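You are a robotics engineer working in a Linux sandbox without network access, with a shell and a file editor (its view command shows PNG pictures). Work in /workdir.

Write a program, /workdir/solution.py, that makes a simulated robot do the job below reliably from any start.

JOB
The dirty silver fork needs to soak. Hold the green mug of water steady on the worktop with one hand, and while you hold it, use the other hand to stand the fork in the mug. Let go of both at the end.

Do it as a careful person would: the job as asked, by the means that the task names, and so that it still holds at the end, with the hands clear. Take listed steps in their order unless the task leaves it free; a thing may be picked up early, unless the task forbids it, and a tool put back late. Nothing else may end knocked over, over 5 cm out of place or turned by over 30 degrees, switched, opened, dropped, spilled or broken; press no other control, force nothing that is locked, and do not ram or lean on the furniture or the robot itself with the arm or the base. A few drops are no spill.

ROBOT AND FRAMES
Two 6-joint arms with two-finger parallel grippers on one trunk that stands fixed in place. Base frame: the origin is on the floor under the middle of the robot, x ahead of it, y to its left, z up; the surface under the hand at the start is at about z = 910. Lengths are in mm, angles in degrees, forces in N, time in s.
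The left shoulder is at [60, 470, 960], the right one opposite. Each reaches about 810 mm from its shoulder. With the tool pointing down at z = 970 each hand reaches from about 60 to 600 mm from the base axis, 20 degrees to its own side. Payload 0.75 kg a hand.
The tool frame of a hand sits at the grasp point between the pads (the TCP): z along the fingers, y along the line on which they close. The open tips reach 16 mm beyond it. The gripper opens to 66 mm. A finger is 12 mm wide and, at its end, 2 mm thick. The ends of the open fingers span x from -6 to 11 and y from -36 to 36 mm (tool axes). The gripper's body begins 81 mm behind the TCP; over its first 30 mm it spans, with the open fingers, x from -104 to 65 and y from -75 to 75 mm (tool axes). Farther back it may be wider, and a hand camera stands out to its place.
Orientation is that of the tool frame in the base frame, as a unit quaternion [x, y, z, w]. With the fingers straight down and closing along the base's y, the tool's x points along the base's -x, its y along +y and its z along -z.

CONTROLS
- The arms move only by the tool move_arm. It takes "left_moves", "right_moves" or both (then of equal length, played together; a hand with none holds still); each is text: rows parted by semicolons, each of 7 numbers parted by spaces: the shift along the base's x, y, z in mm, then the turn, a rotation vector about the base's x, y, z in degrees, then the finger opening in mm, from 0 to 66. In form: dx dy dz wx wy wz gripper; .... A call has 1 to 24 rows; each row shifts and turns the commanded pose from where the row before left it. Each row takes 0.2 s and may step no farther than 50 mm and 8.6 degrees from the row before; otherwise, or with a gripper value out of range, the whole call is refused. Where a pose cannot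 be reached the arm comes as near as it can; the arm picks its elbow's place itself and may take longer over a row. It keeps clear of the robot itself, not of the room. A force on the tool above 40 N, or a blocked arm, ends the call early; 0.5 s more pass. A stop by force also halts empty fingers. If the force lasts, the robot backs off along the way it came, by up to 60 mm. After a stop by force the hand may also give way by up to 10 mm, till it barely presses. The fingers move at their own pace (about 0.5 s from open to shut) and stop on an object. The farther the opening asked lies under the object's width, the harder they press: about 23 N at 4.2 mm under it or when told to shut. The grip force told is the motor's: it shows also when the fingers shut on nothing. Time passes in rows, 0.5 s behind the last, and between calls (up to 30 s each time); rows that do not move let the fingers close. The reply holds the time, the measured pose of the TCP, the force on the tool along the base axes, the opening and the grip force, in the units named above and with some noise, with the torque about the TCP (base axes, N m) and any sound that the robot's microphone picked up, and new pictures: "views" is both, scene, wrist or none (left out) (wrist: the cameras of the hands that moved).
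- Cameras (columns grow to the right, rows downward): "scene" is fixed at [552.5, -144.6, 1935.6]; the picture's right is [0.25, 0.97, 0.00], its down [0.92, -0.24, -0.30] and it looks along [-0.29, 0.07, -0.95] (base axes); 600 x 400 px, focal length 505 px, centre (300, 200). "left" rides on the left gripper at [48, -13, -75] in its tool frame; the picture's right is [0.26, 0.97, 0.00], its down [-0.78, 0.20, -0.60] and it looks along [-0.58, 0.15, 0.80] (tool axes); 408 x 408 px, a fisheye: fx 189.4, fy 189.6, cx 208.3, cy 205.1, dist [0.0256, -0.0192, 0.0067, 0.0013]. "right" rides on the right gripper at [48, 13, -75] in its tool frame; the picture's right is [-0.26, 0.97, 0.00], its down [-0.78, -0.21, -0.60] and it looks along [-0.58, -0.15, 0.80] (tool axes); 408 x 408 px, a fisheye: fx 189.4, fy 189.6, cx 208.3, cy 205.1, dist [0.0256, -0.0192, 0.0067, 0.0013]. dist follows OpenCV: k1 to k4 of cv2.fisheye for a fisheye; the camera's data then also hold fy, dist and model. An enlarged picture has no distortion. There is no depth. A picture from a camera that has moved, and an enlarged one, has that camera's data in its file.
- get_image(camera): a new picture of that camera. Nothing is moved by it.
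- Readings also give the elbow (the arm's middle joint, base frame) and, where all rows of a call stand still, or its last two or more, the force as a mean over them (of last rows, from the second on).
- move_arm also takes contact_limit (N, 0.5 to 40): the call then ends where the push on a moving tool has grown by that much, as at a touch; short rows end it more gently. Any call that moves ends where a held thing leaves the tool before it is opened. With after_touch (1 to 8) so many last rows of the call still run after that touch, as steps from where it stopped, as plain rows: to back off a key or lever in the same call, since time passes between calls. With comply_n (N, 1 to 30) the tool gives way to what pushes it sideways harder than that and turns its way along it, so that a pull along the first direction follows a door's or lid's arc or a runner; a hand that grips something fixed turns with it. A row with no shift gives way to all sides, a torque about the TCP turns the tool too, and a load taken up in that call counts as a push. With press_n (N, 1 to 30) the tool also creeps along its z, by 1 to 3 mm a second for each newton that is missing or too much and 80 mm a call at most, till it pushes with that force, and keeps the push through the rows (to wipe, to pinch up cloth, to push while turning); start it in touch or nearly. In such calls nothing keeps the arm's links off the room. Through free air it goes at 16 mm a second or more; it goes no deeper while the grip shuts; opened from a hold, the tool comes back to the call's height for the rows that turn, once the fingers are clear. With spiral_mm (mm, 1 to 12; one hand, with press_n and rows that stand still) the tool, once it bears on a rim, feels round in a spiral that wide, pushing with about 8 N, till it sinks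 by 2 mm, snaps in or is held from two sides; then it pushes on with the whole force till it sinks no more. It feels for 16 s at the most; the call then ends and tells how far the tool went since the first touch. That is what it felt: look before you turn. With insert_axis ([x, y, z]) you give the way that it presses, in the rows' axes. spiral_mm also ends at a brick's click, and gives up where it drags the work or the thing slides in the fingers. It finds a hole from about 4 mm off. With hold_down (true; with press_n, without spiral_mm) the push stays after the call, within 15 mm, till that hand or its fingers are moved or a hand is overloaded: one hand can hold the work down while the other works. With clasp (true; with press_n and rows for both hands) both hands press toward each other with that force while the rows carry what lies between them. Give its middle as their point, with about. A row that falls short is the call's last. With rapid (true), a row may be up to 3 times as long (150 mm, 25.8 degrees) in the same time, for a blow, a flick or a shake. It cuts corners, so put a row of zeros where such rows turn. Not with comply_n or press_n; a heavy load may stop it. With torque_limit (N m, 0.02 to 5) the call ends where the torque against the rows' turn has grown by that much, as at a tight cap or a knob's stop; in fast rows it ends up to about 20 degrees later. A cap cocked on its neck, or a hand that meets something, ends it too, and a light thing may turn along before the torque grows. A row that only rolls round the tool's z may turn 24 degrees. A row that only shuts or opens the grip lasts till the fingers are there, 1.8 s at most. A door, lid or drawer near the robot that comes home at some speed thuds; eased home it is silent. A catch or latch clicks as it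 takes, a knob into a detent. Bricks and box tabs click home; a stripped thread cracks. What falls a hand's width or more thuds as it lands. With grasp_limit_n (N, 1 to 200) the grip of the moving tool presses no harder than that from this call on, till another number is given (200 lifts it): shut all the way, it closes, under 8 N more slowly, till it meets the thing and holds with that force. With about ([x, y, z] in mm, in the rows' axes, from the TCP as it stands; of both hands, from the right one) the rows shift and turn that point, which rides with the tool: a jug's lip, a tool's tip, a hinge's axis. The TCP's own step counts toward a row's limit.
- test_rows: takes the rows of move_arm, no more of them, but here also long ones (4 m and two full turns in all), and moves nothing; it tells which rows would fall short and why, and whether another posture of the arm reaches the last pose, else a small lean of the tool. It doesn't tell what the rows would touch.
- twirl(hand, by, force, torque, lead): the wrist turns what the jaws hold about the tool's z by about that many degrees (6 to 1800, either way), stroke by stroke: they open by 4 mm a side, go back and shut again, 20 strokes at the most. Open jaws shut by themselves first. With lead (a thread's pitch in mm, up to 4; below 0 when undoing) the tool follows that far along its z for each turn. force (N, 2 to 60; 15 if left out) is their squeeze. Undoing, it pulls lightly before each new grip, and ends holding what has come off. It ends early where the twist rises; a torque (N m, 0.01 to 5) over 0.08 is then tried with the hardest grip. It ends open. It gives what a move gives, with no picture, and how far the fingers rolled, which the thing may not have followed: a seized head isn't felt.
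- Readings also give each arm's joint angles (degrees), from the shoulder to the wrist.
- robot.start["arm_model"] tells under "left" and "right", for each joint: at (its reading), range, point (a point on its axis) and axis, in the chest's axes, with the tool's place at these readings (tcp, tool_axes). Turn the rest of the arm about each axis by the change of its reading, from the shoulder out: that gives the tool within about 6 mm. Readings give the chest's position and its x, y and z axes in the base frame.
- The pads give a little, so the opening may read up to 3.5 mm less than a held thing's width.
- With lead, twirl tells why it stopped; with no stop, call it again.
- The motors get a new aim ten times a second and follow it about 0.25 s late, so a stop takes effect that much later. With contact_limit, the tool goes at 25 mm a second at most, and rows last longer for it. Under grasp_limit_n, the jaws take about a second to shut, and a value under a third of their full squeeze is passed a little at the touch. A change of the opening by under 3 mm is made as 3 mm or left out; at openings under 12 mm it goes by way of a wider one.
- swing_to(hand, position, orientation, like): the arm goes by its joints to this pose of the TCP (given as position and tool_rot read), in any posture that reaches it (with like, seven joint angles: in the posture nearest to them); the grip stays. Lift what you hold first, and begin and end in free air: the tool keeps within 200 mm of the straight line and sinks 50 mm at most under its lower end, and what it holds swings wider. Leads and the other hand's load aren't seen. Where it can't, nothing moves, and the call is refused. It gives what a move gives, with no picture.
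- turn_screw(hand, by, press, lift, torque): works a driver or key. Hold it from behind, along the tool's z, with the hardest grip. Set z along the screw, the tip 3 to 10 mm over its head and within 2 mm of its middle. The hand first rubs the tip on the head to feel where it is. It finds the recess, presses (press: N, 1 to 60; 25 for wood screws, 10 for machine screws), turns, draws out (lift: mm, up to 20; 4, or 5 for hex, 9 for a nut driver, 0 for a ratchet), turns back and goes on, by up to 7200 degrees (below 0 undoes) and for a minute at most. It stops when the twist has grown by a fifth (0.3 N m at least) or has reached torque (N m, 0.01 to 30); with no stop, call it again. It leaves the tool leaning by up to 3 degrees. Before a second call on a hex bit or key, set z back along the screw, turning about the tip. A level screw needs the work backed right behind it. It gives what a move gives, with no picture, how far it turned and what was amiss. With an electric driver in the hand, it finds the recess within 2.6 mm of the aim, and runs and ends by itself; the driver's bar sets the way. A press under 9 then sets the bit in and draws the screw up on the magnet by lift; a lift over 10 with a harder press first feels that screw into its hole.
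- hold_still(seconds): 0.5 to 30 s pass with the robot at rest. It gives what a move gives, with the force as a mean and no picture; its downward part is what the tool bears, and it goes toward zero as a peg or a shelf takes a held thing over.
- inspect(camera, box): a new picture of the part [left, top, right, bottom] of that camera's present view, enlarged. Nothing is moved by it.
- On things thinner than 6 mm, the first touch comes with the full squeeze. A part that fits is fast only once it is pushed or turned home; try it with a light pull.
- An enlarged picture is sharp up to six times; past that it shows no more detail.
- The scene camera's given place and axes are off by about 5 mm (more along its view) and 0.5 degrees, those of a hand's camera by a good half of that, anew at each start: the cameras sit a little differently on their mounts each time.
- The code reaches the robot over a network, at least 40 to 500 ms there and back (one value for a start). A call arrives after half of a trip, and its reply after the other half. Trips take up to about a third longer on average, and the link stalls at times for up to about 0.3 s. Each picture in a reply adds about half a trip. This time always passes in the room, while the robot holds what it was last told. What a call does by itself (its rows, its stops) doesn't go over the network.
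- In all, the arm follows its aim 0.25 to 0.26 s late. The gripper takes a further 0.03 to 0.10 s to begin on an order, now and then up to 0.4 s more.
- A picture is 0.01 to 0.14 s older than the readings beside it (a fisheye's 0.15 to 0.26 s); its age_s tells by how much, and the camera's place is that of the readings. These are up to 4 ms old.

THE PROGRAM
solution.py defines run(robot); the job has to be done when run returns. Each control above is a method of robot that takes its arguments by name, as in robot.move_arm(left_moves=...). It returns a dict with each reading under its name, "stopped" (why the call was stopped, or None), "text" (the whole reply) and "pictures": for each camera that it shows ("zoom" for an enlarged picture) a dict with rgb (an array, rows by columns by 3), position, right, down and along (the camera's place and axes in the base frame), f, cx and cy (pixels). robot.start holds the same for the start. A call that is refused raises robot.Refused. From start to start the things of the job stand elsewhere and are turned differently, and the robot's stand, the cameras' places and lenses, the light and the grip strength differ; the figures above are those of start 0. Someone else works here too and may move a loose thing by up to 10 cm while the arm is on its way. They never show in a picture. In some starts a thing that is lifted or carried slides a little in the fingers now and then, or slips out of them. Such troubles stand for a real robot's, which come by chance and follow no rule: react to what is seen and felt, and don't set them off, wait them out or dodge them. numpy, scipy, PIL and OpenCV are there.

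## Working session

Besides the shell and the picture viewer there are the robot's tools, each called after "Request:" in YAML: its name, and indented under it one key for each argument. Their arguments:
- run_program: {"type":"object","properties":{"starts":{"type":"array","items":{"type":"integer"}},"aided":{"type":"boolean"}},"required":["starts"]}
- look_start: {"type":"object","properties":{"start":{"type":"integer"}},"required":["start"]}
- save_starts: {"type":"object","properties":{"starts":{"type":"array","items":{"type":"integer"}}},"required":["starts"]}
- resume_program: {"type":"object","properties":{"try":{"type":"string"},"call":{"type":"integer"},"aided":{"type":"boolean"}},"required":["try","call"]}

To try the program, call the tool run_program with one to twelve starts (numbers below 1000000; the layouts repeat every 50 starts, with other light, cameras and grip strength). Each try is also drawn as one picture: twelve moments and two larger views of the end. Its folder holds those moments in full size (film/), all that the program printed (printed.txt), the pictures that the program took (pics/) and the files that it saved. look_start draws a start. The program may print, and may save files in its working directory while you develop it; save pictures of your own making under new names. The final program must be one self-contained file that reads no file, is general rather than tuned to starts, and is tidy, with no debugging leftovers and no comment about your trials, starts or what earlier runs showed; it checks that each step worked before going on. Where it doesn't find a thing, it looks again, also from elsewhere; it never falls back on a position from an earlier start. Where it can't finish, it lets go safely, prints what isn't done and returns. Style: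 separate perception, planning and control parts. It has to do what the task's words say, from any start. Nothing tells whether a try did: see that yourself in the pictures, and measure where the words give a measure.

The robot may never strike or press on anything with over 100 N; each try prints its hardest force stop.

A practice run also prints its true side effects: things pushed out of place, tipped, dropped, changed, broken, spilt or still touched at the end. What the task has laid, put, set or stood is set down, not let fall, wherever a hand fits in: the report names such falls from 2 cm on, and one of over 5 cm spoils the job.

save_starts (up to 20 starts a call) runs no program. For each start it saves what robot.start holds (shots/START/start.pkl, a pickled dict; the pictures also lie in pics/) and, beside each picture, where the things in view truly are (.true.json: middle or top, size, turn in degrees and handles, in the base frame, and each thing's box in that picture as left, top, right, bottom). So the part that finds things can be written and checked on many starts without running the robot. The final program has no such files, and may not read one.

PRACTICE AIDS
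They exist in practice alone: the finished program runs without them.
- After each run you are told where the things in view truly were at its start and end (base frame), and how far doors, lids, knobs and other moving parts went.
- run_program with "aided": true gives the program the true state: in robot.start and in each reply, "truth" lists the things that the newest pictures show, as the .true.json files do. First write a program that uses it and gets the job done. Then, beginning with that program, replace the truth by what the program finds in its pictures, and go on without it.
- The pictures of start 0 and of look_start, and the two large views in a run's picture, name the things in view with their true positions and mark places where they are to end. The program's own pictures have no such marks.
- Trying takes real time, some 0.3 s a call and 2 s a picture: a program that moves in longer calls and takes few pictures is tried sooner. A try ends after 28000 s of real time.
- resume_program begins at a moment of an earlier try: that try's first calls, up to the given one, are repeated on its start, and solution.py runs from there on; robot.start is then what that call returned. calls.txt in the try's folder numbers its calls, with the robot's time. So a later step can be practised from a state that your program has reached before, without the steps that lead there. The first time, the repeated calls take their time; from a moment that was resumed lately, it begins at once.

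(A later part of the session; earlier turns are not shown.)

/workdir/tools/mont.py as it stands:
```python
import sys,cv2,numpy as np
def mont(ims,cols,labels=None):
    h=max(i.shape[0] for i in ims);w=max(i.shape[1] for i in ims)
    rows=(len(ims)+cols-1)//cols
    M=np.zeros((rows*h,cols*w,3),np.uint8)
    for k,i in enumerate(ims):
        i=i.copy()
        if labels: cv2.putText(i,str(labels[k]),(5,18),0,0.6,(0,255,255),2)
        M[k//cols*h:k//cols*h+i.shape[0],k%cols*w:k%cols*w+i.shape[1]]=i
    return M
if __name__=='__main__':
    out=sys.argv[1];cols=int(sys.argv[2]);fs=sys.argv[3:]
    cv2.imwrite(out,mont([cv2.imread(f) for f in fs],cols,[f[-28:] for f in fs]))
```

```bash
cd /workdir; cat > tools/tab.py <<'E'
import pickle,json,numpy as np,glob,os
for s in sorted(int(d) for d in os.listdir('shots')):
    st=pickle.load(open(f'shots/{s}/start.pkl','rb'))
    T=json.load(open(f'shots/{s}/pics/000_scene.true.json'))['things']
    o=f'{s:3d} '
    mugs=[t for t in T if t['name']=='dirty mug']
    for t in mugs[:1]:
        h=np.array(t['handles'][0]);c=np.array(t['centre'])
        o+=f"mug {c} sz{t['size']} yaw{t['yaw']:5.0f} hd{np.degrees(np.arctan2(*(h-c)[1::-1])):5.0f} {t['foot_top_z']} "
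    for t in T:
        if 'fork' in t['name']:
            h=np.array(t['handles'][0]);c=np.array(t['centre'])
            o+=f"fork {c} sz{t['size']} yaw{t['yaw']:5.0f} hd{np.degrees(np.arctan2(*(h-c)[1::-1])):5.0f} "
    print(o)
for s in sorted(int(d) for d in os.listdir('shots')):
    st=pickle.load(open(f'shots/{s}/start.pkl','rb'))
    T=json.load(open(f'shots/{s}/pics/000_scene.true.json'))['things']
    p=st['pictures']['scene']
    print(s,st['left_position'],st['right_position'],st['chest position'],p['position'],p['f'],[ (t['name'],t['centre'][:2]) for t in T if t['name'] in('dirty spoon','round trivet')])
names={}
for s in os.listdir('shots'):
    for t in json.load(open(f'shots/{s}/pics/000_scene.true.json'))['things']:
        names.setdefault(t['name'],[]).append(t['centre']+t.get('size',[0,0,0]))
for n,v in names.items():
    v=np.array(v);print(n,len(v),v.min(0),v.max(0))
E
python3 tools/tab.py
```

```text
  0 mug [410. 220. 957.] sz[116.0, 78.0, 95.0] yaw  -43 hd  -43 [910.0, 1005.0] fork [447. -51. 921.] sz[195.0, 25.0, 22.0] yaw  -40 hd  139 
  1 mug [368. 121. 957.] sz[116.0, 78.0, 95.0] yaw -170 hd -169 [910.0, 1005.0] fork [506. -28. 921.] sz[195.0, 25.0, 22.0] yaw -141 hd   39 
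  2 mug [582. 194. 957.] sz[116.0, 78.0, 95.0] yaw  -90 hd  -90 [910.0, 1005.0] fork [455.  37. 921.] sz[195.0, 25.0, 22.0] yaw  173 hd   -6 
  3 mug [514. 119. 957.] sz[116.0, 78.0, 95.0] yaw  100 hd  100 [910.0, 1005.0] fork [ 317. -101.  921.] sz[195.0, 25.0, 22.0] yaw   44 hd -136 
  4 mug [403.  53. 957.] sz[116.0, 78.0, 95.0] yaw   48 hd   48 [910.0, 1005.0] fork [ 511. -142.  921.] sz[195.0, 25.0, 22.0] yaw    1 hd -178 
  5 mug [417. 113. 957.] sz[116.0, 78.0, 95.0] yaw  -65 hd  -65 [910.0, 1005.0] fork [ 435. -108.  921.] sz[195.0, 25.0, 22.0] yaw  -20 hd  161 
  6 mug [392. 121. 957.] sz[116.0, 78.0, 95.0] yaw  122 hd  122 [910.0, 1005.0] fork [ 507. -161.  921.] sz[195.0, 25.0, 22.0] yaw   -3 hd  178 
  7 mug [462. 145. 957.] sz[116.0, 78.0, 95.0] yaw   42 hd   42 [910.0, 1005.0] fork [ 460. -114.  921.] sz[195.0, 25.0, 22.0] yaw -132 hd   48 
  8 mug [433. 102. 957.] sz[116.0, 78.0, 95.0] yaw -171 hd -170 [910.0, 1005.0] fork [384. -34. 921.] sz[195.0, 25.0, 22.0] yaw  171 hd   -8 
  9 mug [343.  74. 957.] sz[116.0, 78.0, 95.0] yaw -143 hd -143 [910.0, 1005.0] fork [ 387. -122.  921.] sz[195.0, 25.0, 22.0] yaw  166 hd  -15 
 10 mug [509. 131. 957.] sz[116.0, 78.0, 95.0] yaw -111 hd -111 [910.0, 1005.0] fork [ 489. -225.  921.] sz[195.0, 25.0, 22.0] yaw  165 hd  -15 
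 11 mug [437. 137. 957.] sz[116.0, 78.0, 95.0] yaw   85 hd   85 [910.0, 1005.0] fork [433. -86. 921.] sz[195.0, 25.0, 22.0] yaw   14 hd -165 
 12 mug [296. 207. 957.] sz[116.0, 78.0, 95.0] yaw  -32 hd  -32 [910.0, 1005.0] fork [355.  25. 921.] sz[195.0, 25.0, 22.0] yaw  171 hd   -8 
 13 mug [478. 132. 957.] sz[116.0, 78.0, 95.0] yaw   63 hd   62 [910.0, 1005.0] fork [400. -82. 921.] sz[195.0, 25.0, 22.0] yaw -122 hd   59 
 14 mug [483.  21. 957.] sz[116.0, 78.0, 95.0] yaw  -90 hd  -90 [910.0, 1005.0] fork [ 423. -180.  921.] sz[195.0, 25.0, 22.0] yaw  -62 hd  118 
 15 mug [580. 186. 957.] sz[116.0, 78.0, 95.0] yaw  173 hd  174 [910.0, 1005.0] fork [ 505. -110.  921.] sz[195.0, 25.0, 22.0] yaw -132 hd   48 
 16 mug [507.  49. 957.] sz[116.0, 78.0, 95.0] yaw   59 hd   60 [910.0, 1005.0] fork [ 467. -188.  921.] sz[195.0, 25.0, 22.0] yaw   -9 hd  172 
 17 mug [605. 109. 957.] sz[116.0, 78.0, 95.0] yaw -110 hd -111 [910.0, 1005.0] fork [481. -14. 921.] sz[195.0, 25.0, 22.0] yaw   68 hd -112 
 18 mug [477.  98. 957.] sz[116.0, 78.0, 95.0] yaw  -93 hd  -93 [910.0, 1005.0] fork [ 574. -164.  921.] sz[195.0, 25.0, 22.0] yaw   63 hd -118 
 19 mug [395. -18. 957.] sz[116.0, 78.0, 95.0] yaw   36 hd   35 [910.0, 1005.0] fork [547. -51. 921.] sz[195.0, 25.0, 22.0] yaw -126 hd   54 
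 20 mug [519.  32. 957.] sz[116.0, 78.0, 95.0] yaw  105 hd  105 [910.0, 1005.0] fork [348. -32. 921.] sz[195.0, 25.0, 22.0] yaw   42 hd -138 
 21 mug [503.  84. 957.] sz[116.0, 78.0, 95.0] yaw   27 hd   27 [910.0, 1005.0] fork [ 478. -217.  921.] sz[195.0, 25.0, 22.0] yaw  -86 hd   94 
 22 mug [336.  52. 957.] sz[116.0, 78.0, 95.0] yaw    1 hd    2 [910.0, 1005.0] fork [492. -91. 921.] sz[195.0, 25.0, 22.0] yaw -153 hd   27 
 23 mug [349. 174. 957.] sz[116.0, 78.0, 95.0] yaw   17 hd   17 [910.0, 1005.0] fork [316. -41. 921.] sz[195.0, 25.0, 22.0] yaw   76 hd -105 
 24 mug [527.  10. 957.] sz[116.0, 78.0, 95.0] yaw -151 hd -151 [910.0, 1005.0] fork [ 436. -239.  921.] sz[195.0, 25.0, 22.0] yaw -113 hd   66 
 25 mug [472. 110. 957.] sz[116.0, 78.0, 95.0] yaw    2 hd    1 [910.0, 1005.0] fork [375. -15. 921.] sz[195.0, 25.0, 22.0] yaw -147 hd   33 
 26 mug [344.  48. 957.] sz[116.0, 78.0, 95.0] yaw  -11 hd  -11 [910.0, 1005.0] fork [ 323. -112.  921.] sz[195.0, 25.0, 22.0] yaw  -11 hd  170 
 27 mug [523.   6. 957.] sz[116.0, 78.0, 95.0] yaw -173 hd -172 [910.0, 1005.0] fork [ 382. -190.  921.] sz[195.0, 25.0, 22.0] yaw  129 hd  -51 
 28 mug [594. -45. 957.] sz[116.0, 78.0, 95.0] yaw  -89 hd  -89 [910.0, 1005.0] fork [ 450. -212.  921.] sz[195.0, 25.0, 22.0] yaw   66 hd -114 
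 29 mug [476.  69. 957.] sz[116.0, 78.0, 95.0] yaw  -97 hd  -96 [910.0, 1005.0] fork [ 529. -152.  921.] sz[195.0, 25.0, 22.0] yaw   81 hd -100 
 30 mug [486.  89. 957.] sz[116.0, 78.0, 95.0] yaw   48 hd   48 [910.0, 1005.0] fork [ 502. -124.  921.] sz[195.0, 25.0, 22.0] yaw -105 hd   75 
 31 mug [500. 129. 957.] sz[116.0, 78.0, 95.0] yaw  102 hd  102 [910.0, 1005.0] fork [ 503. -164.  921.] sz[195.0, 25.0, 22.0] yaw   64 hd -116 
 32 mug [443. 138. 957.] sz[116.0, 78.0, 95.0] yaw  -10 hd  -10 [910.0, 1005.0] fork [367.  25. 921.] sz[195.0, 25.0, 22.0] yaw  -15 hd  165 
 33 mug [512.  96. 957.] sz[116.0, 78.0, 95.0] yaw  124 hd  124 [910.0, 1005.0] fork [ 474. -105.  921.] sz[195.0, 25.0, 22.0] yaw  -31 hd  150 
 34 mug [314.  86. 957.] sz[116.0, 78.0, 95.0] yaw   63 hd   62 [910.0, 1005.0] fork [472. -68. 921.] sz[195.0, 25.0, 22.0] yaw  164 hd  -17 
 35 mug [489. 110. 957.] sz[116.0, 78.0, 95.0] yaw  133 hd  133 [910.0, 1005.0] fork [ 508. -130.  921.] sz[195.0, 25.0, 22.0] yaw  162 hd  -19 
 36 mug [427. 299. 957.] sz[116.0, 78.0, 95.0] yaw   58 hd   58 [910.0, 1005.0] fork [579. -37. 921.] sz[195.0, 25.0, 22.0] yaw   60 hd -120 
 37 mug [485. 162. 957.] sz[116.0, 78.0, 95.0] yaw  151 hd  151 [910.0, 1005.0] fork [551. -83. 921.] sz[195.0, 25.0, 22.0] yaw -120 hd   60 
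 38 mug [328. 271. 957.] sz[116.0, 78.0, 95.0] yaw  160 hd  159 [910.0, 1005.0] fork [462.  37. 921.] sz[195.0, 25.0, 22.0] yaw   15 hd -165 
 39 mug [389. 104. 957.] sz[116.0, 78.0, 95.0] yaw -172 hd -171 [910.0, 1005.0] fork [416. -34. 921.] sz[195.0, 25.0, 22.0] yaw    1 hd  180 
0 [312.7, 278.6, 1157.4] [300.5, -470.5, 1158.6] [-0.1, 0.0, 960.2] [ 552.5 -144.6 1935.6] 504.6 [('dirty spoon', [400.0, -283.0]), ('round trivet', [588.0, 376.0])]
1 [287.6, 207.9, 1157.4] [278.8, -82.4, 1155.9] [0.1, 0.1, 960.0] [ 155.5   14.3 1853.1] 549.5 [('dirty spoon', [350.0, -298.0]), ('round trivet', [538.0, 376.0])]
2 [298.2, 293.7, 1157.9] [300.2, -470.4, 1158.2] [0.0, -0.1, 960.0] [ 556.   -99.1 1949.6] 501.8 [('dirty spoon', [400.0, -243.0]), ('round trivet', [588.0, 376.0])]
3 [240.2, 669.7, 1151.1] [269.3, -107.6, 1156.4] [-0.1, -0.1, 960.0] [ 658.1  213.1 1956.3] 549.5 [('dirty spoon', [350.0, -436.0])]
4 [277.4, 87.2, 1155.7] [259.8, -129.5, 1156.3] [-0.1, -0.0, 959.8] [ 297.6  -60.3 1875.3] 549.5 [('dirty spoon', [400.0, -309.0])]
5 [260.1, 129.6, 1156.5] [276.5, -89.0, 1155.5] [-0.0, 0.0, 960.1] [ 485.9 -184.6 1821.1] 477.5 [('dirty spoon', [400.0, -266.0])]
6 [259.1, 130.5, 1156.1] [279.6, -78.5, 1156.2] [0.0, -0.0, 960.0] [ 248.4 -159.9 1870. ] 549.5 [('dirty spoon', [400.0, -296.0])]
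7 [308.9, 174.2, 1156.9] [277.4, -85.8, 1155.8] [-0.1, 0.1, 960.0] [ 565.1   43.  1846.7] 549.5 [('round trivet', [538.0, 326.0]), ('dirty spoon', [265.0, -400.0])]
8 [300.1, 189.8, 1157.2] [300.2, -470.1, 1158.3] [-0.1, 0.1, 959.9] [  89.5 -158.1 1876.7] 549.5 [('dirty spoon', [400.0, -233.0]), ('round trivet', [588.0, 376.0])]
9 [259.2, 129.6, 1156.3] [267.4, -112.7, 1156.8] [0.2, 0.0, 960.1] [ 321.8 -236.7 1819.8] 549.5 [('dirty spoon', [296.0, -300.0])]
10 [248.6, 662.6, 1147.0] [278.2, -84.1, 1156.0] [-0.0, -0.1, 960.0] [ 790.5  468.3 2338.3] 549.5 [('dirty spoon', [405.0, -400.0])]
11 [288.7, 206.6, 1156.8] [271.4, -102.6, 1155.8] [-0.1, 0.1, 959.9] [ 514.9  135.4 1828.5] 549.5 [('round trivet', [538.0, 376.0]), ('dirty spoon', [350.0, -404.0])]
12 [265.3, 324.4, 1197.7] [300.4, -469.8, 1158.3] [-0.3, -0.1, 960.0] [ 343.4  -83.2 1958.4] 549.5 [('dirty spoon', [307.0, -200.0]), ('round trivet', [538.0, 526.0])]
13 [261.9, 126.0, 1156.8] [300.4, -470.0, 1158.3] [-0.0, 0.1, 960.1] [ 339.3  -24.6 1908.7] 549.5 [('dirty spoon', [350.0, -333.0])]
14 [276.2, 90.2, 1156.4] [253.9, -140.6, 1178.6] [-0.2, 0.1, 959.9] [ 264.2  -12.5 1829.8] 549.5 [('dirty spoon', [324.0, -350.0])]
15 [300.0, 188.5, 1156.3] [277.7, -85.2, 1155.7] [0.1, -0.0, 960.1] [ 358.8  220.6 1831.3] 549.5 [('dirty spoon', [400.0, -310.0]), ('round trivet', [588.0, 326.0])]
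16 [278.6, 83.4, 1155.9] [264.5, -118.9, 1156.3] [0.0, 0.1, 959.9] [ 553.2 -440.7 2113.5] 549.5 [('round trivet', [588.0, 276.0])]
17 [304.2, 181.9, 1156.9] [276.7, -88.7, 1156.2] [-0.0, -0.0, 960.0] [ 258.9 -124.5 2153.8] 549.5 [('dirty spoon', [510.0, -350.0])]
18 [270.1, 107.0, 1156.9] [268.3, -109.7, 1156.1] [-0.1, 0.3, 960.0] [ 535.1  -43.2 1887. ] 549.5 [('dirty spoon', [450.0, -305.0])]
19 [275.9, 91.5, 1156.2] [267.3, -113.5, 1156.0] [0.2, -0.1, 960.0] [ 650.3  -26.1 1824.4] 443.9 [('dirty spoon', [400.0, -381.0])]
20 [265.2, 118.5, 1156.5] [278.7, -82.0, 1156.0] [0.1, -0.0, 959.9] [ 266.2   43.6 1837.7] 549.5 [('dirty spoon', [350.0, -399.0]), ('round trivet', [538.0, 376.0])]
21 [276.0, 89.8, 1155.6] [270.0, -106.9, 1156.4] [0.0, -0.0, 960.0] [ 307.6  -45.6 1854.5] 549.5 [('dirty spoon', [400.0, -419.0])]
22 [274.0, 96.4, 1156.4] [259.8, -129.6, 1156.2] [0.0, -0.2, 960.1] [ 453.   -37.3 2233.6] 549.5 [('dirty spoon', [313.0, -350.0])]
23 [269.7, 230.5, 1157.1] [300.5, -469.5, 1158.0] [0.0, 0.0, 960.0] [ 165.  -160.6 1929. ] 549.5 [('dirty spoon', [327.0, -350.0]), ('round trivet', [588.0, 376.0])]
24 [300.3, 470.4, 1158.2] [257.6, -133.2, 1156.5] [0.1, 0.1, 960.1] [ 535.1  106.  1992.5] 549.5 [('dirty spoon', [350.0, -391.0]), ('round trivet', [538.0, 226.0])]
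25 [292.5, 201.0, 1157.0] [275.3, -92.4, 1156.4] [-0.1, -0.0, 960.0] [ 502.9   66.6 1797.1] 497.3 [('dirty spoon', [317.0, -300.0]), ('round trivet', [538.0, 426.0])]
26 [275.4, 92.6, 1155.6] [265.4, -115.6, 1156.8] [0.1, -0.0, 960.1] [ 551.6  -37.1 2136.4] 549.5 [('dirty spoon', [350.0, -381.0])]
27 [275.6, 92.7, 1156.4] [256.6, -133.9, 1157.0] [0.1, -0.2, 959.8] [ 398.5  147.4 1812.9] 549.5 [('dirty spoon', [350.0, -448.0])]
28 [300.2, 470.4, 1158.6] [256.5, -136.6, 1157.2] [-0.1, -0.1, 959.9] [ 381.1  -21.9 1981.4] 549.5 [('round trivet', [638.0, 376.0])]
29 [263.9, 121.3, 1156.5] [260.8, -127.2, 1157.2] [-0.1, 0.2, 959.9] [ 265.9  -33.2 1852.6] 549.5 [('round trivet', [538.0, 226.0]), ('dirty spoon', [350.0, -397.0])]
30 [265.3, 118.1, 1156.3] [262.8, -123.0, 1156.9] [-0.2, 0.1, 959.9] [ 307.7  -79.7 1849.7] 549.5 [('dirty spoon', [350.0, -280.0]), ('round trivet', [538.0, 326.0])]
31 [258.0, 133.3, 1156.6] [280.7, -74.0, 1155.1] [0.0, -0.1, 960.2] [ 663.7  -72.6 1834.4] 531.1 [('dirty spoon', [356.0, -400.0]), ('round trivet', [588.0, 326.0])]
32 [303.2, 184.6, 1156.8] [300.6, -470.2, 1157.9] [0.0, 0.0, 960.0] [4.8400e+01 2.0000e-01 1.8691e+03] 540.3 [('dirty spoon', [400.0, -282.0]), ('round trivet', [588.0, 326.0])]
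33 [273.8, 97.0, 1155.7] [265.9, -115.4, 1156.7] [0.1, -0.0, 960.1] [ 458.4  -80.4 1837. ] 549.5 [('dirty spoon', [350.0, -389.0])]
34 [299.3, 189.5, 1156.4] [265.5, -116.6, 1156.5] [-0.0, 0.1, 959.9] [ 434.8  -20.8 1887. ] 440.0 [('round trivet', [538.0, 326.0]), ('dirty spoon', [296.0, -400.0])]
35 [256.6, 136.3, 1156.2] [276.3, -89.5, 1156.4] [-0.0, -0.1, 960.0] [ 285.7  -66.1 1849.8] 549.5 [('dirty spoon', [450.0, -300.0])]
36 [305.9, 285.7, 1157.6] [300.2, -469.8, 1158.2] [0.0, -0.0, 960.1] [ 619.8  126.9 1949.7] 545.3 [('dirty spoon', [400.0, -237.0]), ('round trivet', [588.0, 376.0])]
37 [285.4, 210.0, 1157.2] [300.8, -470.6, 1158.1] [0.1, 0.1, 960.1] [ 276.9 -140.6 1913.5] 549.5 [('dirty spoon', [450.0, -267.0])]
38 [278.1, 389.1, 1158.3] [300.3, -470.2, 1158.5] [0.0, -0.2, 960.0] [ 554.4   18.3 1960.7] 528.7 [('dirty spoon', [350.0, -217.0]), ('round trivet', [538.0, 376.0])]
39 [262.7, 124.6, 1156.2] [275.8, -91.4, 1155.8] [0.1, -0.1, 960.0] [ 506.2  157.3 1787.1] 549.5 [('dirty spoon', [386.0, -350.0]), ('round trivet', [538.0, 376.0])]Traceback (most recent call last):
  File "/workdir/tools/tab.py", line 23, in <module>
    names.setdefault(t['name'],[]).append(t['centre']+t.get('size',[0,0,0]))
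                                          ~^^^^^^^^^^
KeyError: 'centre'
```

```bash
cd /workdir; sed -i "s/names.setdefault(t\['name'\],\[\]).append(t\['centre'\]/if 'centre' in t: names.setdefault(t['name'],[]).append(t['centre']/" tools/tab.py; python3 tools/tab.py | tail -n +81
cat > solution.py <<'E'
import numpy as np, cv2, pickle
def run(robot):
    s=robot.start
    print([k for k in s])
    print(s.get('truth'))
    print([m for m in dir(robot) if not m.startswith('_')])
    r=robot.inspect(camera='scene',box=[277,246,377,346])
    print(r['text']); print({k:(v if k!='rgb' else v.shape) for k,v in r['pictures']['zoom'].items()})
    r=robot.inspect(camera='scene',box=[413,186,513,286])
    print({k:(v if k!='rgb' else v.shape) for k,v in r['pictures']['zoom'].items()})
    r=robot.inspect(camera='left',box=[105,113,205,213])
    print({k:(v if k!='rgb' else v.shape) for k,v in r['pictures']['zoom'].items()})
    r=robot.inspect(camera='left',box=[108,100,308,300])
    print({k:(v if k!='rgb' else v.shape) for k,v in r['pictures']['zoom'].items()})
    r=robot.move_arm(right_moves=';'.join(['10 35 0 0 0 0 66']*10),views='both')
    print(r['text']); print([k for k in r]); print(r.get('truth'))
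    r=robot.hold_still(seconds=1)
    print(r['text'])
    r=robot.move_arm(right_moves=';'.join(['0 0 -30 0 0 0 66']*4),views='wrist')
    print(r['text'])
    r=robot.move_arm(right_moves=';'.join(['0 0 0 0 0 0 66']*4))
    print(r['text'])
    r=robot.move_arm(right_moves=';'.join(['0 0 0 0 0 0 0']*4),views='wrist')
    print(r['text'])
    r=robot.test_rows(right_moves='300 0 0 0 0 0 66; 200 0 0 0 0 0 66')
    print(r)
    r=robot.get_image(camera='right')
    print(r['text'],[k for k in r])
E
```

```text
dirty mug 68 [296. -45. 957. 116.  78.  95.] [640. 512. 963. 116.  78.  95.]
dirty fork 40 [ 316. -239.  921.  195.   25.   22.] [579.  37. 921. 195.  25.  22.]
sink stopper 10 [285. 471. 918.  89.  89.  17.] [385. 621. 918.  89.  89.  17.]
dirty spoon 38 [ 265. -448.  919.  189.   39.   18.] [ 510. -200.  919.  189.   39.   18.]
dishwasher program dial 34 [240.  29. 777.   0.   0.   0.] [340. 329. 777.   0.   0.   0.]
round trivet 22 [538. 226. 913. 170. 170.   6.] [638. 526. 913. 170. 170.   6.]
cereal bowl 9 [ 585. -625.  944.  150.  148.   68.] [ 635. -425.  944.  150.  148.   68.]
top drawer 9 [ 462. -512.  779.    0.    0.    0.] [ 512. -312.  779.    0.    0.    0.]
cucumber end 9 [ 601. -625.  924.   29.   29.   12.] [ 651. -425.  924.   29.   29.   12.]
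dirty tumbler 8 [ 540. -715.  956.   80.   78.   92.] [ 590. -565.  956.   80.   78.   92.]
carrot end 8 [ 571. -640.  924.   25.   25.   12.] [ 623. -409.  924.   25.   25.   12.]
dirty dinner plate 3 [ 625. -405.  922.  250.  246.   25.] [ 675. -305.  922.  250.  246.   25.]
dishwasher power button 1 [349. 237. 771.   0.   0.   0.] [349. 237. 771.   0.   0.   0.]
measuring jug 1 [ 595. -700.  982.  173.  120.  145.] [ 595. -700.  982.  173.  120.  145.]
mug 1 [ 450. -810.  957.  116.   78.   95.] [ 450. -810.  957.  116.   78.   95.]
```

Request:
run_program:
  starts: [0]
  aided: true

```text
start 0: the program ran to its end; ended at 13 s after 11 calls; force stops 0; side effects: none; picture: runs/003_start0/film.png
truly, at the start (base frame, mm): dirty mug middle [410.0, 220.0, 957.0], turned -43.0 degrees; dirty fork middle [447.0, -51.0, 921.0], turned -40.0 degrees; dirty spoon middle [400.0, -283.0, 919.0], turned -90.0 degrees; dirty mug middle [590.0, 362.0, 963.0], turned -90.0 degrees; round trivet middle [588.0, 376.0, 913.0], turned -90.0 degrees; dishwasher program dial middle [290.0, 179.0, 777.0], turned to 0.0 degrees (shut 0.0, open 240.0); cereal bowl middle [635.0, -575.0, 944.0], turned -90.0 degrees; sink stopper middle [335.0, 621.0, 918.0], turned -105.0 degrees; top drawer middle [512.0, -462.0, 779.0], slid to 0.0 (shut 0.0, open 475.0); cucumber end middle [651.0, -575.0, 924.0], turned -90.0 degrees; dirty tumbler middle [590.0, -715.0, 956.0], turned -90.0 degrees
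truly, at the end (base frame, mm): dirty mug middle [410.0, 220.0, 957.0], turned -43.0 degrees; dirty fork middle [447.0, -51.0, 921.0], turned -40.0 degrees; dirty spoon middle [400.0, -283.0, 919.0], turned -90.0 degrees; dirty mug middle [590.0, 362.0, 963.0], turned -90.0 degrees; dirty dinner plate middle [675.0, -355.0, 922.0], turned -90.0 degrees; round trivet middle [588.0, 376.0, 913.0], turned -90.0 degrees; dishwasher program dial middle [290.0, 179.0, 777.0], turned to 0.0 degrees (shut 0.0, open 240.0); sink stopper middle [335.0, 621.0, 918.0], turned -105.0 degrees
truly, parts that move: dishwasher program dial turns from 0 (shut) to 240 (open) degrees: 0 at the start, 0 to 0 on the way, 0 at the end; top drawer slides from 0 (shut) to 475 (open) mm: 0 at the start, 0 to 0 on the way, 0 at the end
 1.7]
left_mean force: [0.78, -1.18, 1.39]
left_ft_torque: [0.13, 0.13, 0.09]
left_width: 65.9
left_finger_force: 0.0
left_joint angles: [37.1, -5.0, 0.0, 76.9, 0.0, 108.5, 37.0]
left_elbow: [87.1, 450.0, 1263.8]
right_position: [390.7, -158.9, 1021.8]
right_tool_rot: [-0.001, 1.0, -0.017, -0.013]
right_force: [5.5, 4.8, -1.9]
right_mean force: [6.89, 6.82, -1.51]
right_ft_torque: [-0.17, 0.12, 0.01]
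right_width: 0.0
right_finger_force: 18.6
right_joint angles: [43.4, 20.8, 0.0, 68.8, -0.3, 92.8, 43.3]
right_elbow: [177.9, -357.9, 1219.1]
right joints allow a turn about the tool's z of: [130.0, -210.0]
chest position: [-0.1, 0.0, 960.2]
chest axes: [[1.0, 0.0, 0.0], [0.0, 1.0, 0.0], [0.0, 0.0, 1.0]]
{'stopped': None, 'text': 'right hand would fall short: row 1, 2 (row 1: the arm is stretched; short by 189.0 mm and 0.0 degrees; no clear posture reaches the last pose from here)', 'right hand would fall short': 'row 1, 2 (row 1: the arm is stretched; short by 189.0 mm and 0.0 degrees; no clear posture reaches the last pose from here)', 'truth': [{'name': 'dirty mug', 'centre': [410.0, 220.0, 957.0], 'size': [116.0, 78.0, 95.0], 'yaw': -43.0, 'tilt': 0, 'foot_top_z': [910.0, 1005.0], 'handles': [[449.0, 183.0, 965.0]]}, {'name': 'dirty fork', 'centre': [447.0, -51.0, 921.0], 'size': [195.0, 25.0, 22.0], 'yaw': -40.0, 'tilt': 0, 'foot_top_z': [910.0, 932.0], 'handles': [[426.0, -33.0, 917.0]]}, {'name': 'dirty spoon', 'centre': [400.0, -283.0, 919.0], 'size': [189.0, 39.0, 18.0], 'yaw': -90.0, 'tilt': 0, 'foot_top_z': [910.0, 928.0], 'handles': [[400.0, -257.0, 918.0]]}, {'name': 'dirty mug', 'centre': [590.0, 362.0, 963.0], 'size': [116.0, 78.0, 95.0], 'yaw': -90.0, 'tilt': 0, 'foot_top_z': [916.0, 1011.0], 'handles': [[590.0, 308.0, 971.0]]}, {'name': 'dirty dinner plate', 'centre': [675.0, -355.0, 922.0], 'size': [250.0, 246.0, 25.0], 'yaw': -90.0, 'tilt': 0, 'foot_top_z': [910.0, 935.0]}, {'name': 'round trivet', 'centre': [588.0, 376.0, 913.0], 'size': [170.0, 170.0, 6.0], 'yaw': -90.0, 'tilt': 0, 'foot_top_z': [910.0, 916.0]}, {'name': 'dishwasher program dial', 'centre': [290.0, 179.0, 777.0], 'handles': [[287.0, 179.0, 777.0]], 'moves': 'turns', 'axis': [1.0, 0.0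, 0.0], 'pivot': [301.0, 179.0, 777.0], 'now': 0.0, 'shut_open': [0.0, 240.0]}, {'name': 'sink stopper', 'centre': [335.0, 621.0, 918.0], 'size': [89.0, 89.0, 17.0], 'yaw': -105.0, 'tilt': 0, 'foot_top_z': [910.0, 927.0]}], 'pictures': {}}
taken ['stopped', 'text', 'taken', 'truth', 'pictures']
```

```bash
cd /workdir; ls -R runs/003_start0 | head -60; cut -c1-900 runs/003_start0/printed.txt | grep -v '^left_' | head -120; cat runs/003_start0/calls.txt
```

```text
runs/003_start0:
calls.txt
film
film.png
pics
printed.txt
solution.py

runs/003_start0/film:
00_0s.png
01_0s.png
02_5s.png
03_5s.png
04_5s.png
05_5s.png
06_10s.png
07_10s.png
08_10s.png
09_10s.png
10_13s.png
11_13s.png

runs/003_start0/pics:
000_left.json
000_left.png
000_right.json
000_right.png
000_scene.json
000_scene.png
001_zoom.json
001_zoom.png
002_zoom.json
002_zoom.png
003_zoom.json
003_zoom.png
004_zoom.json
004_zoom.png
005_right.json
005_right.png
005_scene.json
005_scene.png
007_right.json
007_right.png
010_right.json
010_right.png
012_right.json
012_right.png
['stopped', 'text', 'clock', 'left_position', 'left_tool_rot', 'left_force', 'left_ft_torque', 'left_width', 'left_finger_force', 'left_joint angles', 'left_elbow', 'right_position', 'right_tool_rot', 'right_force', 'right_ft_torque', 'right_width', 'right_finger_force', 'right_joint angles', 'right_elbow', 'chest position', 'chest axes', 'truth', 'pictures', 'arm_model']
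[{'name': 'dirty mug', 'centre': [410.0, 220.0, 957.0], 'size': [116.0, 78.0, 95.0], 'yaw': -43.0, 'tilt': 0, 'foot_top_z': [910.0, 1005.0], 'handles': [[449.0, 183.0, 965.0]]}, {'name': 'dirty fork', 'centre': [447.0, -51.0, 921.0], 'size': [195.0, 25.0, 22.0], 'yaw': -40.0, 'tilt': 0, 'foot_top_z': [910.0, 932.0], 'handles': [[426.0, -33.0, 917.0]]}, {'name': 'dirty spoon', 'centre': [400.0, -283.0, 919.0], 'size': [189.0, 39.0, 18.0], 'yaw': -90.0, 'tilt': 0, 'foot_top_z': [910.0, 928.0], 'handles': [[400.0, -257.0, 918.0]]}, {'name': 'dirty mug', 'centre': [590.0, 362.0, 963.0], 'size': [116.0, 78.0, 95.0], 'yaw': -90.0, 'tilt': 0, 'foot_top_z': [916.0, 1011.0], 'handles': [[590.0, 308.0, 971.0]]}, {'name': 'round trivet', 'centre': [588.0, 376.0, 913.0], 'size': [170.0, 170.0, 6.0], 'yaw': -90.0, 'tilt': 0, 'foot_top_z': [910.0, 916.0]}, {'name': 'dishwasher program dial', 'centre':
['Refused', 'start']
4.00 times; it has an f, cx and cy of its own
{'position': array([ 552.5, -144.6, 1935.6]), 'right': array([0.2471, 0.969 , 0.    ]), 'down': array([ 0.9244, -0.2357, -0.2998]), 'along': array([-0.2905,  0.0741, -0.954 ]), 'f': 2018.5, 'cx': 192.0, 'cy': -184.0, 'age_s': 0.031, 'rgb': (400, 600, 3)}
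{'position': array([ 552.5, -144.6, 1935.6]), 'right': array([0.2471, 0.969 , 0.    ]), 'down': array([ 0.9244, -0.2357, -0.2998]), 'along': array([-0.2905,  0.0741, -0.954 ]), 'f': 2018.5, 'cx': -352.0, 'cy': 56.0, 'age_s': 0.029, 'rgb': (400, 600, 3)}
{'position': array([ 265.7,  265.3, 1233.4]), 'right': array([-0.2567,  0.9665,  0.0075]), 'down': array([0.7792, 0.2023, 0.5932]), 'along': array([ 0.5719,  0.1581, -0.805 ]), 'f': 634.8, 'cx': 418.9, 'cy': 375.7, 'age_s': 0.209, 'rgb': (408, 408, 3)}
{'position': array([ 265.7,  265.3, 1233.4]), 'right': array([-0.2567,  0.9665,  0.0074]), 'down': array([0.7792, 0.2024, 0.5933]), 'along': array([ 0.5719,  0.1581, -0.805 ]), 'f': 312.4, 'cx': 204.5, 'cy': 216.5, 'age_s': 0.214, 'rgb': (408, 408, 3)}
clock: 4.5
right_position: [391.4, -161.7, 1153.6]
right_tool_rot: [0.0, 1.0, -0.009, -0.006]
right_force: [-13.4, -12.8, -13.7]
right_ft_torque: [0.15, -0.16, 0.04]
right_width: 65.9
right_finger_force: 0.2
right_joint angles: [43.1, 32.5, 0.0, 22.5, -0.3, 126.3, 42.8]
right_elbow: [213.9, -326.0, 1180.9]
right hand out of reach, approached as far as the arm can: row 9 (row 9: joint 5 at its end (1 is at the shoulder); short by 6.0 mm and 0.0 degrees)
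right joints allow a turn about the tool's z of: [130.0, -210.0]
chest position: [-0.1, 0.0, 960.2]
chest axes: [[1.0, 0.0, 0.0], [0.0, 1.0, 0.0], [0.0, 0.0, 1.0]]
['stopped', 'text', 'clock', 'left_position', 'left_tool_rot', 'left_force', 'left_ft_torque', 'left_width', 'left_finger_force', 'left_joint angles', 'left_elbow', 'right_position', 'right_tool_rot', 'right_force', 'right_ft_torque', 'right_width', 'right_finger_force', 'right_joint angles', 'right_elbow', 'right hand out of reach, approached as far as the arm can', "right joints allow a turn about the tool's z of", 'chest position', 'chest axes', 'truth', 'pictures']
[{'name': 'dirty mug', 'centre': [410.0, 220.0, 957.0], 'size': [116.0, 78.0, 95.0], 'yaw': -43.0, 'tilt': 0, 'foot_top_z': [910.0, 1005.0], 'handles': [[449.0, 183.0, 965.0]]}, {'name': 'dirty fork', 'centre': [447.0, -51.0, 921.0], 'size': [195.0, 25.0, 22.0], 'yaw': -40.0, 'tilt': 0, 'foot_top_z': [910.0, 932.0], 'handles': [[426.0, -33.0, 917.0]]}, {'name': 'mug coffee', 'top': [397.0, 232.0, 917.0], 'size': [51.0, 51.0], 'yaw': -43.0}, {'name': 'dirty spoon', 'centre': [400.0, -283.0, 919.0], 'size': [189.0, 39.0, 18.0], 'yaw': -90.0, 'tilt': 0, 'foot_top_z': [910.0, 928.0], 'handles': [[400.0, -257.0, 918.0]]}, {'name': 'dirty mug', 'centre': [590.0, 362.0, 963.0], 'size': [116.0, 78.0, 95.0], 'yaw': -90.0, 'tilt': 0, 'foot_top_z': [916.0, 1011.0], 'handles': [[590.0, 308.0, 971.0]]}, {'name': 'round trivet', 'centre': [588.0, 376.0, 913.0], 'size': [170.0, 170.0, 6.0], 'yaw': -90.
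clock: 6.7
right_position: [393.2, -159.7, 1152.3]
right_tool_rot: [0.0, 1.0, -0.007, -0.004]
right_force: [7.5, 6.2, 7.7]
right_mean force: [7.47, 6.45, 8.6]
right_ft_torque: [-0.16, 0.27, 0.06]
right_width: 65.9
right_finger_force: 0.0
right_joint angles: [43.1, 32.7, 0.0, 22.4, -0.3, 125.8, 42.8]
right_elbow: [214.9, -325.0, 1180.0]
chest position: [-0.1, 0.0, 960.2]
chest axes: [[1.0, 0.0, 0.0], [0.0, 1.0, 0.0], [0.0, 0.0, 1.0]]
clock: 8.4
right_position: [390.5, -158.8, 1021.0]
right_tool_rot: [-0.001, 1.0, -0.018, -0.015]
right_force: [13.4, 13.5, 2.2]
right_ft_torque: [-0.2, 0.2, 0.02]
right_width: 65.9
right_finger_force: 0.1
right_joint angles: [43.4, 21.0, 0.0, 68.6, -0.3, 93.1, 43.2]
right_elbow: [179.0, -358.2, 1219.1]
right joints allow a turn about the tool's z of: [130.0, -210.0]
chest position: [-0.1, 0.0, 960.2]
chest axes: [[1.0, 0.0, 0.0], [0.0, 1.0, 0.0], [0.0, 0.0, 1.0]]
clock: 10.2
right_position: [390.3, -159.0, 1021.0]
right_tool_rot: [-0.001, 1.0, -0.018, -0.014]
right_force: [6.0, 4.9, -2.6]
right_mean force: [5.98, 5.43, -2.65]
right_ft_torque: [-0.2, 0.21, 0.02]
right_width: 65.9
right_finger_force: 0.1
right_joint angles: [43.4, 20.9, 0.0, 68.8, -0.3, 92.9, 43.2]
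right_elbow: [177.9, -357.9, 1219.1]
right joints allow a turn about the tool's z of: [130.0, -210.0]
chest position: [-0.1, 0.0, 960.2]
chest axes: [[1.0, 0.0, 0.0], [0.0, 1.0, 0.0], [0.0, 0.0, 1.0]]
clock: 12.2
right_position: [390.7, -158.9, 1021.8]
right_tool_rot: [-0.001, 1.0, -0.017, -0.013]
right_force: [5.5, 4.8, -1.9]
right_mean force: [6.89, 6.82, -1.51]
right_ft_torque: [-0.17, 0.12, 0.01]
right_width: 0.0
right_finger_force: 18.6
right_joint angles: [43.4, 20.8, 0.0, 68.8, -0.3, 92.8, 43.3]
right_elbow: [177.9, -357.9, 1219.1]
right joints allow a turn about the tool's z of: [130.0, -210.0]
chest position: [-0.1, 0.0, 960.2]
chest axes: [[1.0, 0.0, 0.0], [0.0, 1.0, 0.0], [0.0, 0.0, 1.0]]
{'stopped': None, 'text': 'right hand would fall short: row 1, 2 (row 1: the arm is stretched; short by 189.0 mm and 0.0 degrees; no clear posture reaches the last pose from here)', 'right hand would fall short': 'row 1, 2 (row 1: the arm is stretched; short by 189.0 mm and 0.0 degrees; no clear posture reaches the last pose from here)', 'truth': [{'name': 'dirty mug', 'centre': [410.0, 220.0, 957.0], 'size': [116.0, 78.0, 95.0], 'yaw': -43.0, 'tilt': 0, 'foot_top_z': [910.0, 1005.0], 'handles': [[449.0, 183.0, 965.0]]}, {'name': 'dirty fork', 'centre': [447.0, -51.0, 921.0], 'size': [195.0, 25.0, 22.0], 'yaw': -40.0, 'tilt': 0, 'foot_top_z': [910.0, 932.0], 'handles': [[426.0, -33.0, 917.0]]}, {'name': 'dirty spoon', 'centre': [400.0, -283.0, 919.0], 'size': [189.0, 39.0, 18.0], 'yaw': -90.0, 'tilt': 0, 'foot_top_z': [910.0, 928.0], 'handles': [[400.0, -257.0, 918.0]]}, {'name': 'dirty 
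taken ['stopped', 'text', 'taken', 'truth', 'pictures']
1 0.2 s inspect
2 0.7 s inspect
3 1.2 s inspect
4 1.7 s inspect
5 4.5 s move_arm
6 6.7 s hold_still
7 8.4 s move_arm
8 10.2 s move_arm
9 12.2 s move_arm
10 12.7 s test_rows
11 13.1 s get_image
```

```bash
cd /workdir; P=runs/003_start0/pics; python3 tools/mont.py view/a.png 3 $P/001_zoom.png $P/002_zoom.png $P/003_zoom.png $P/004_zoom.png $P/005_right.png $P/005_scene.png $P/007_right.png $P/010_right.png
```

```text
(no output)
```

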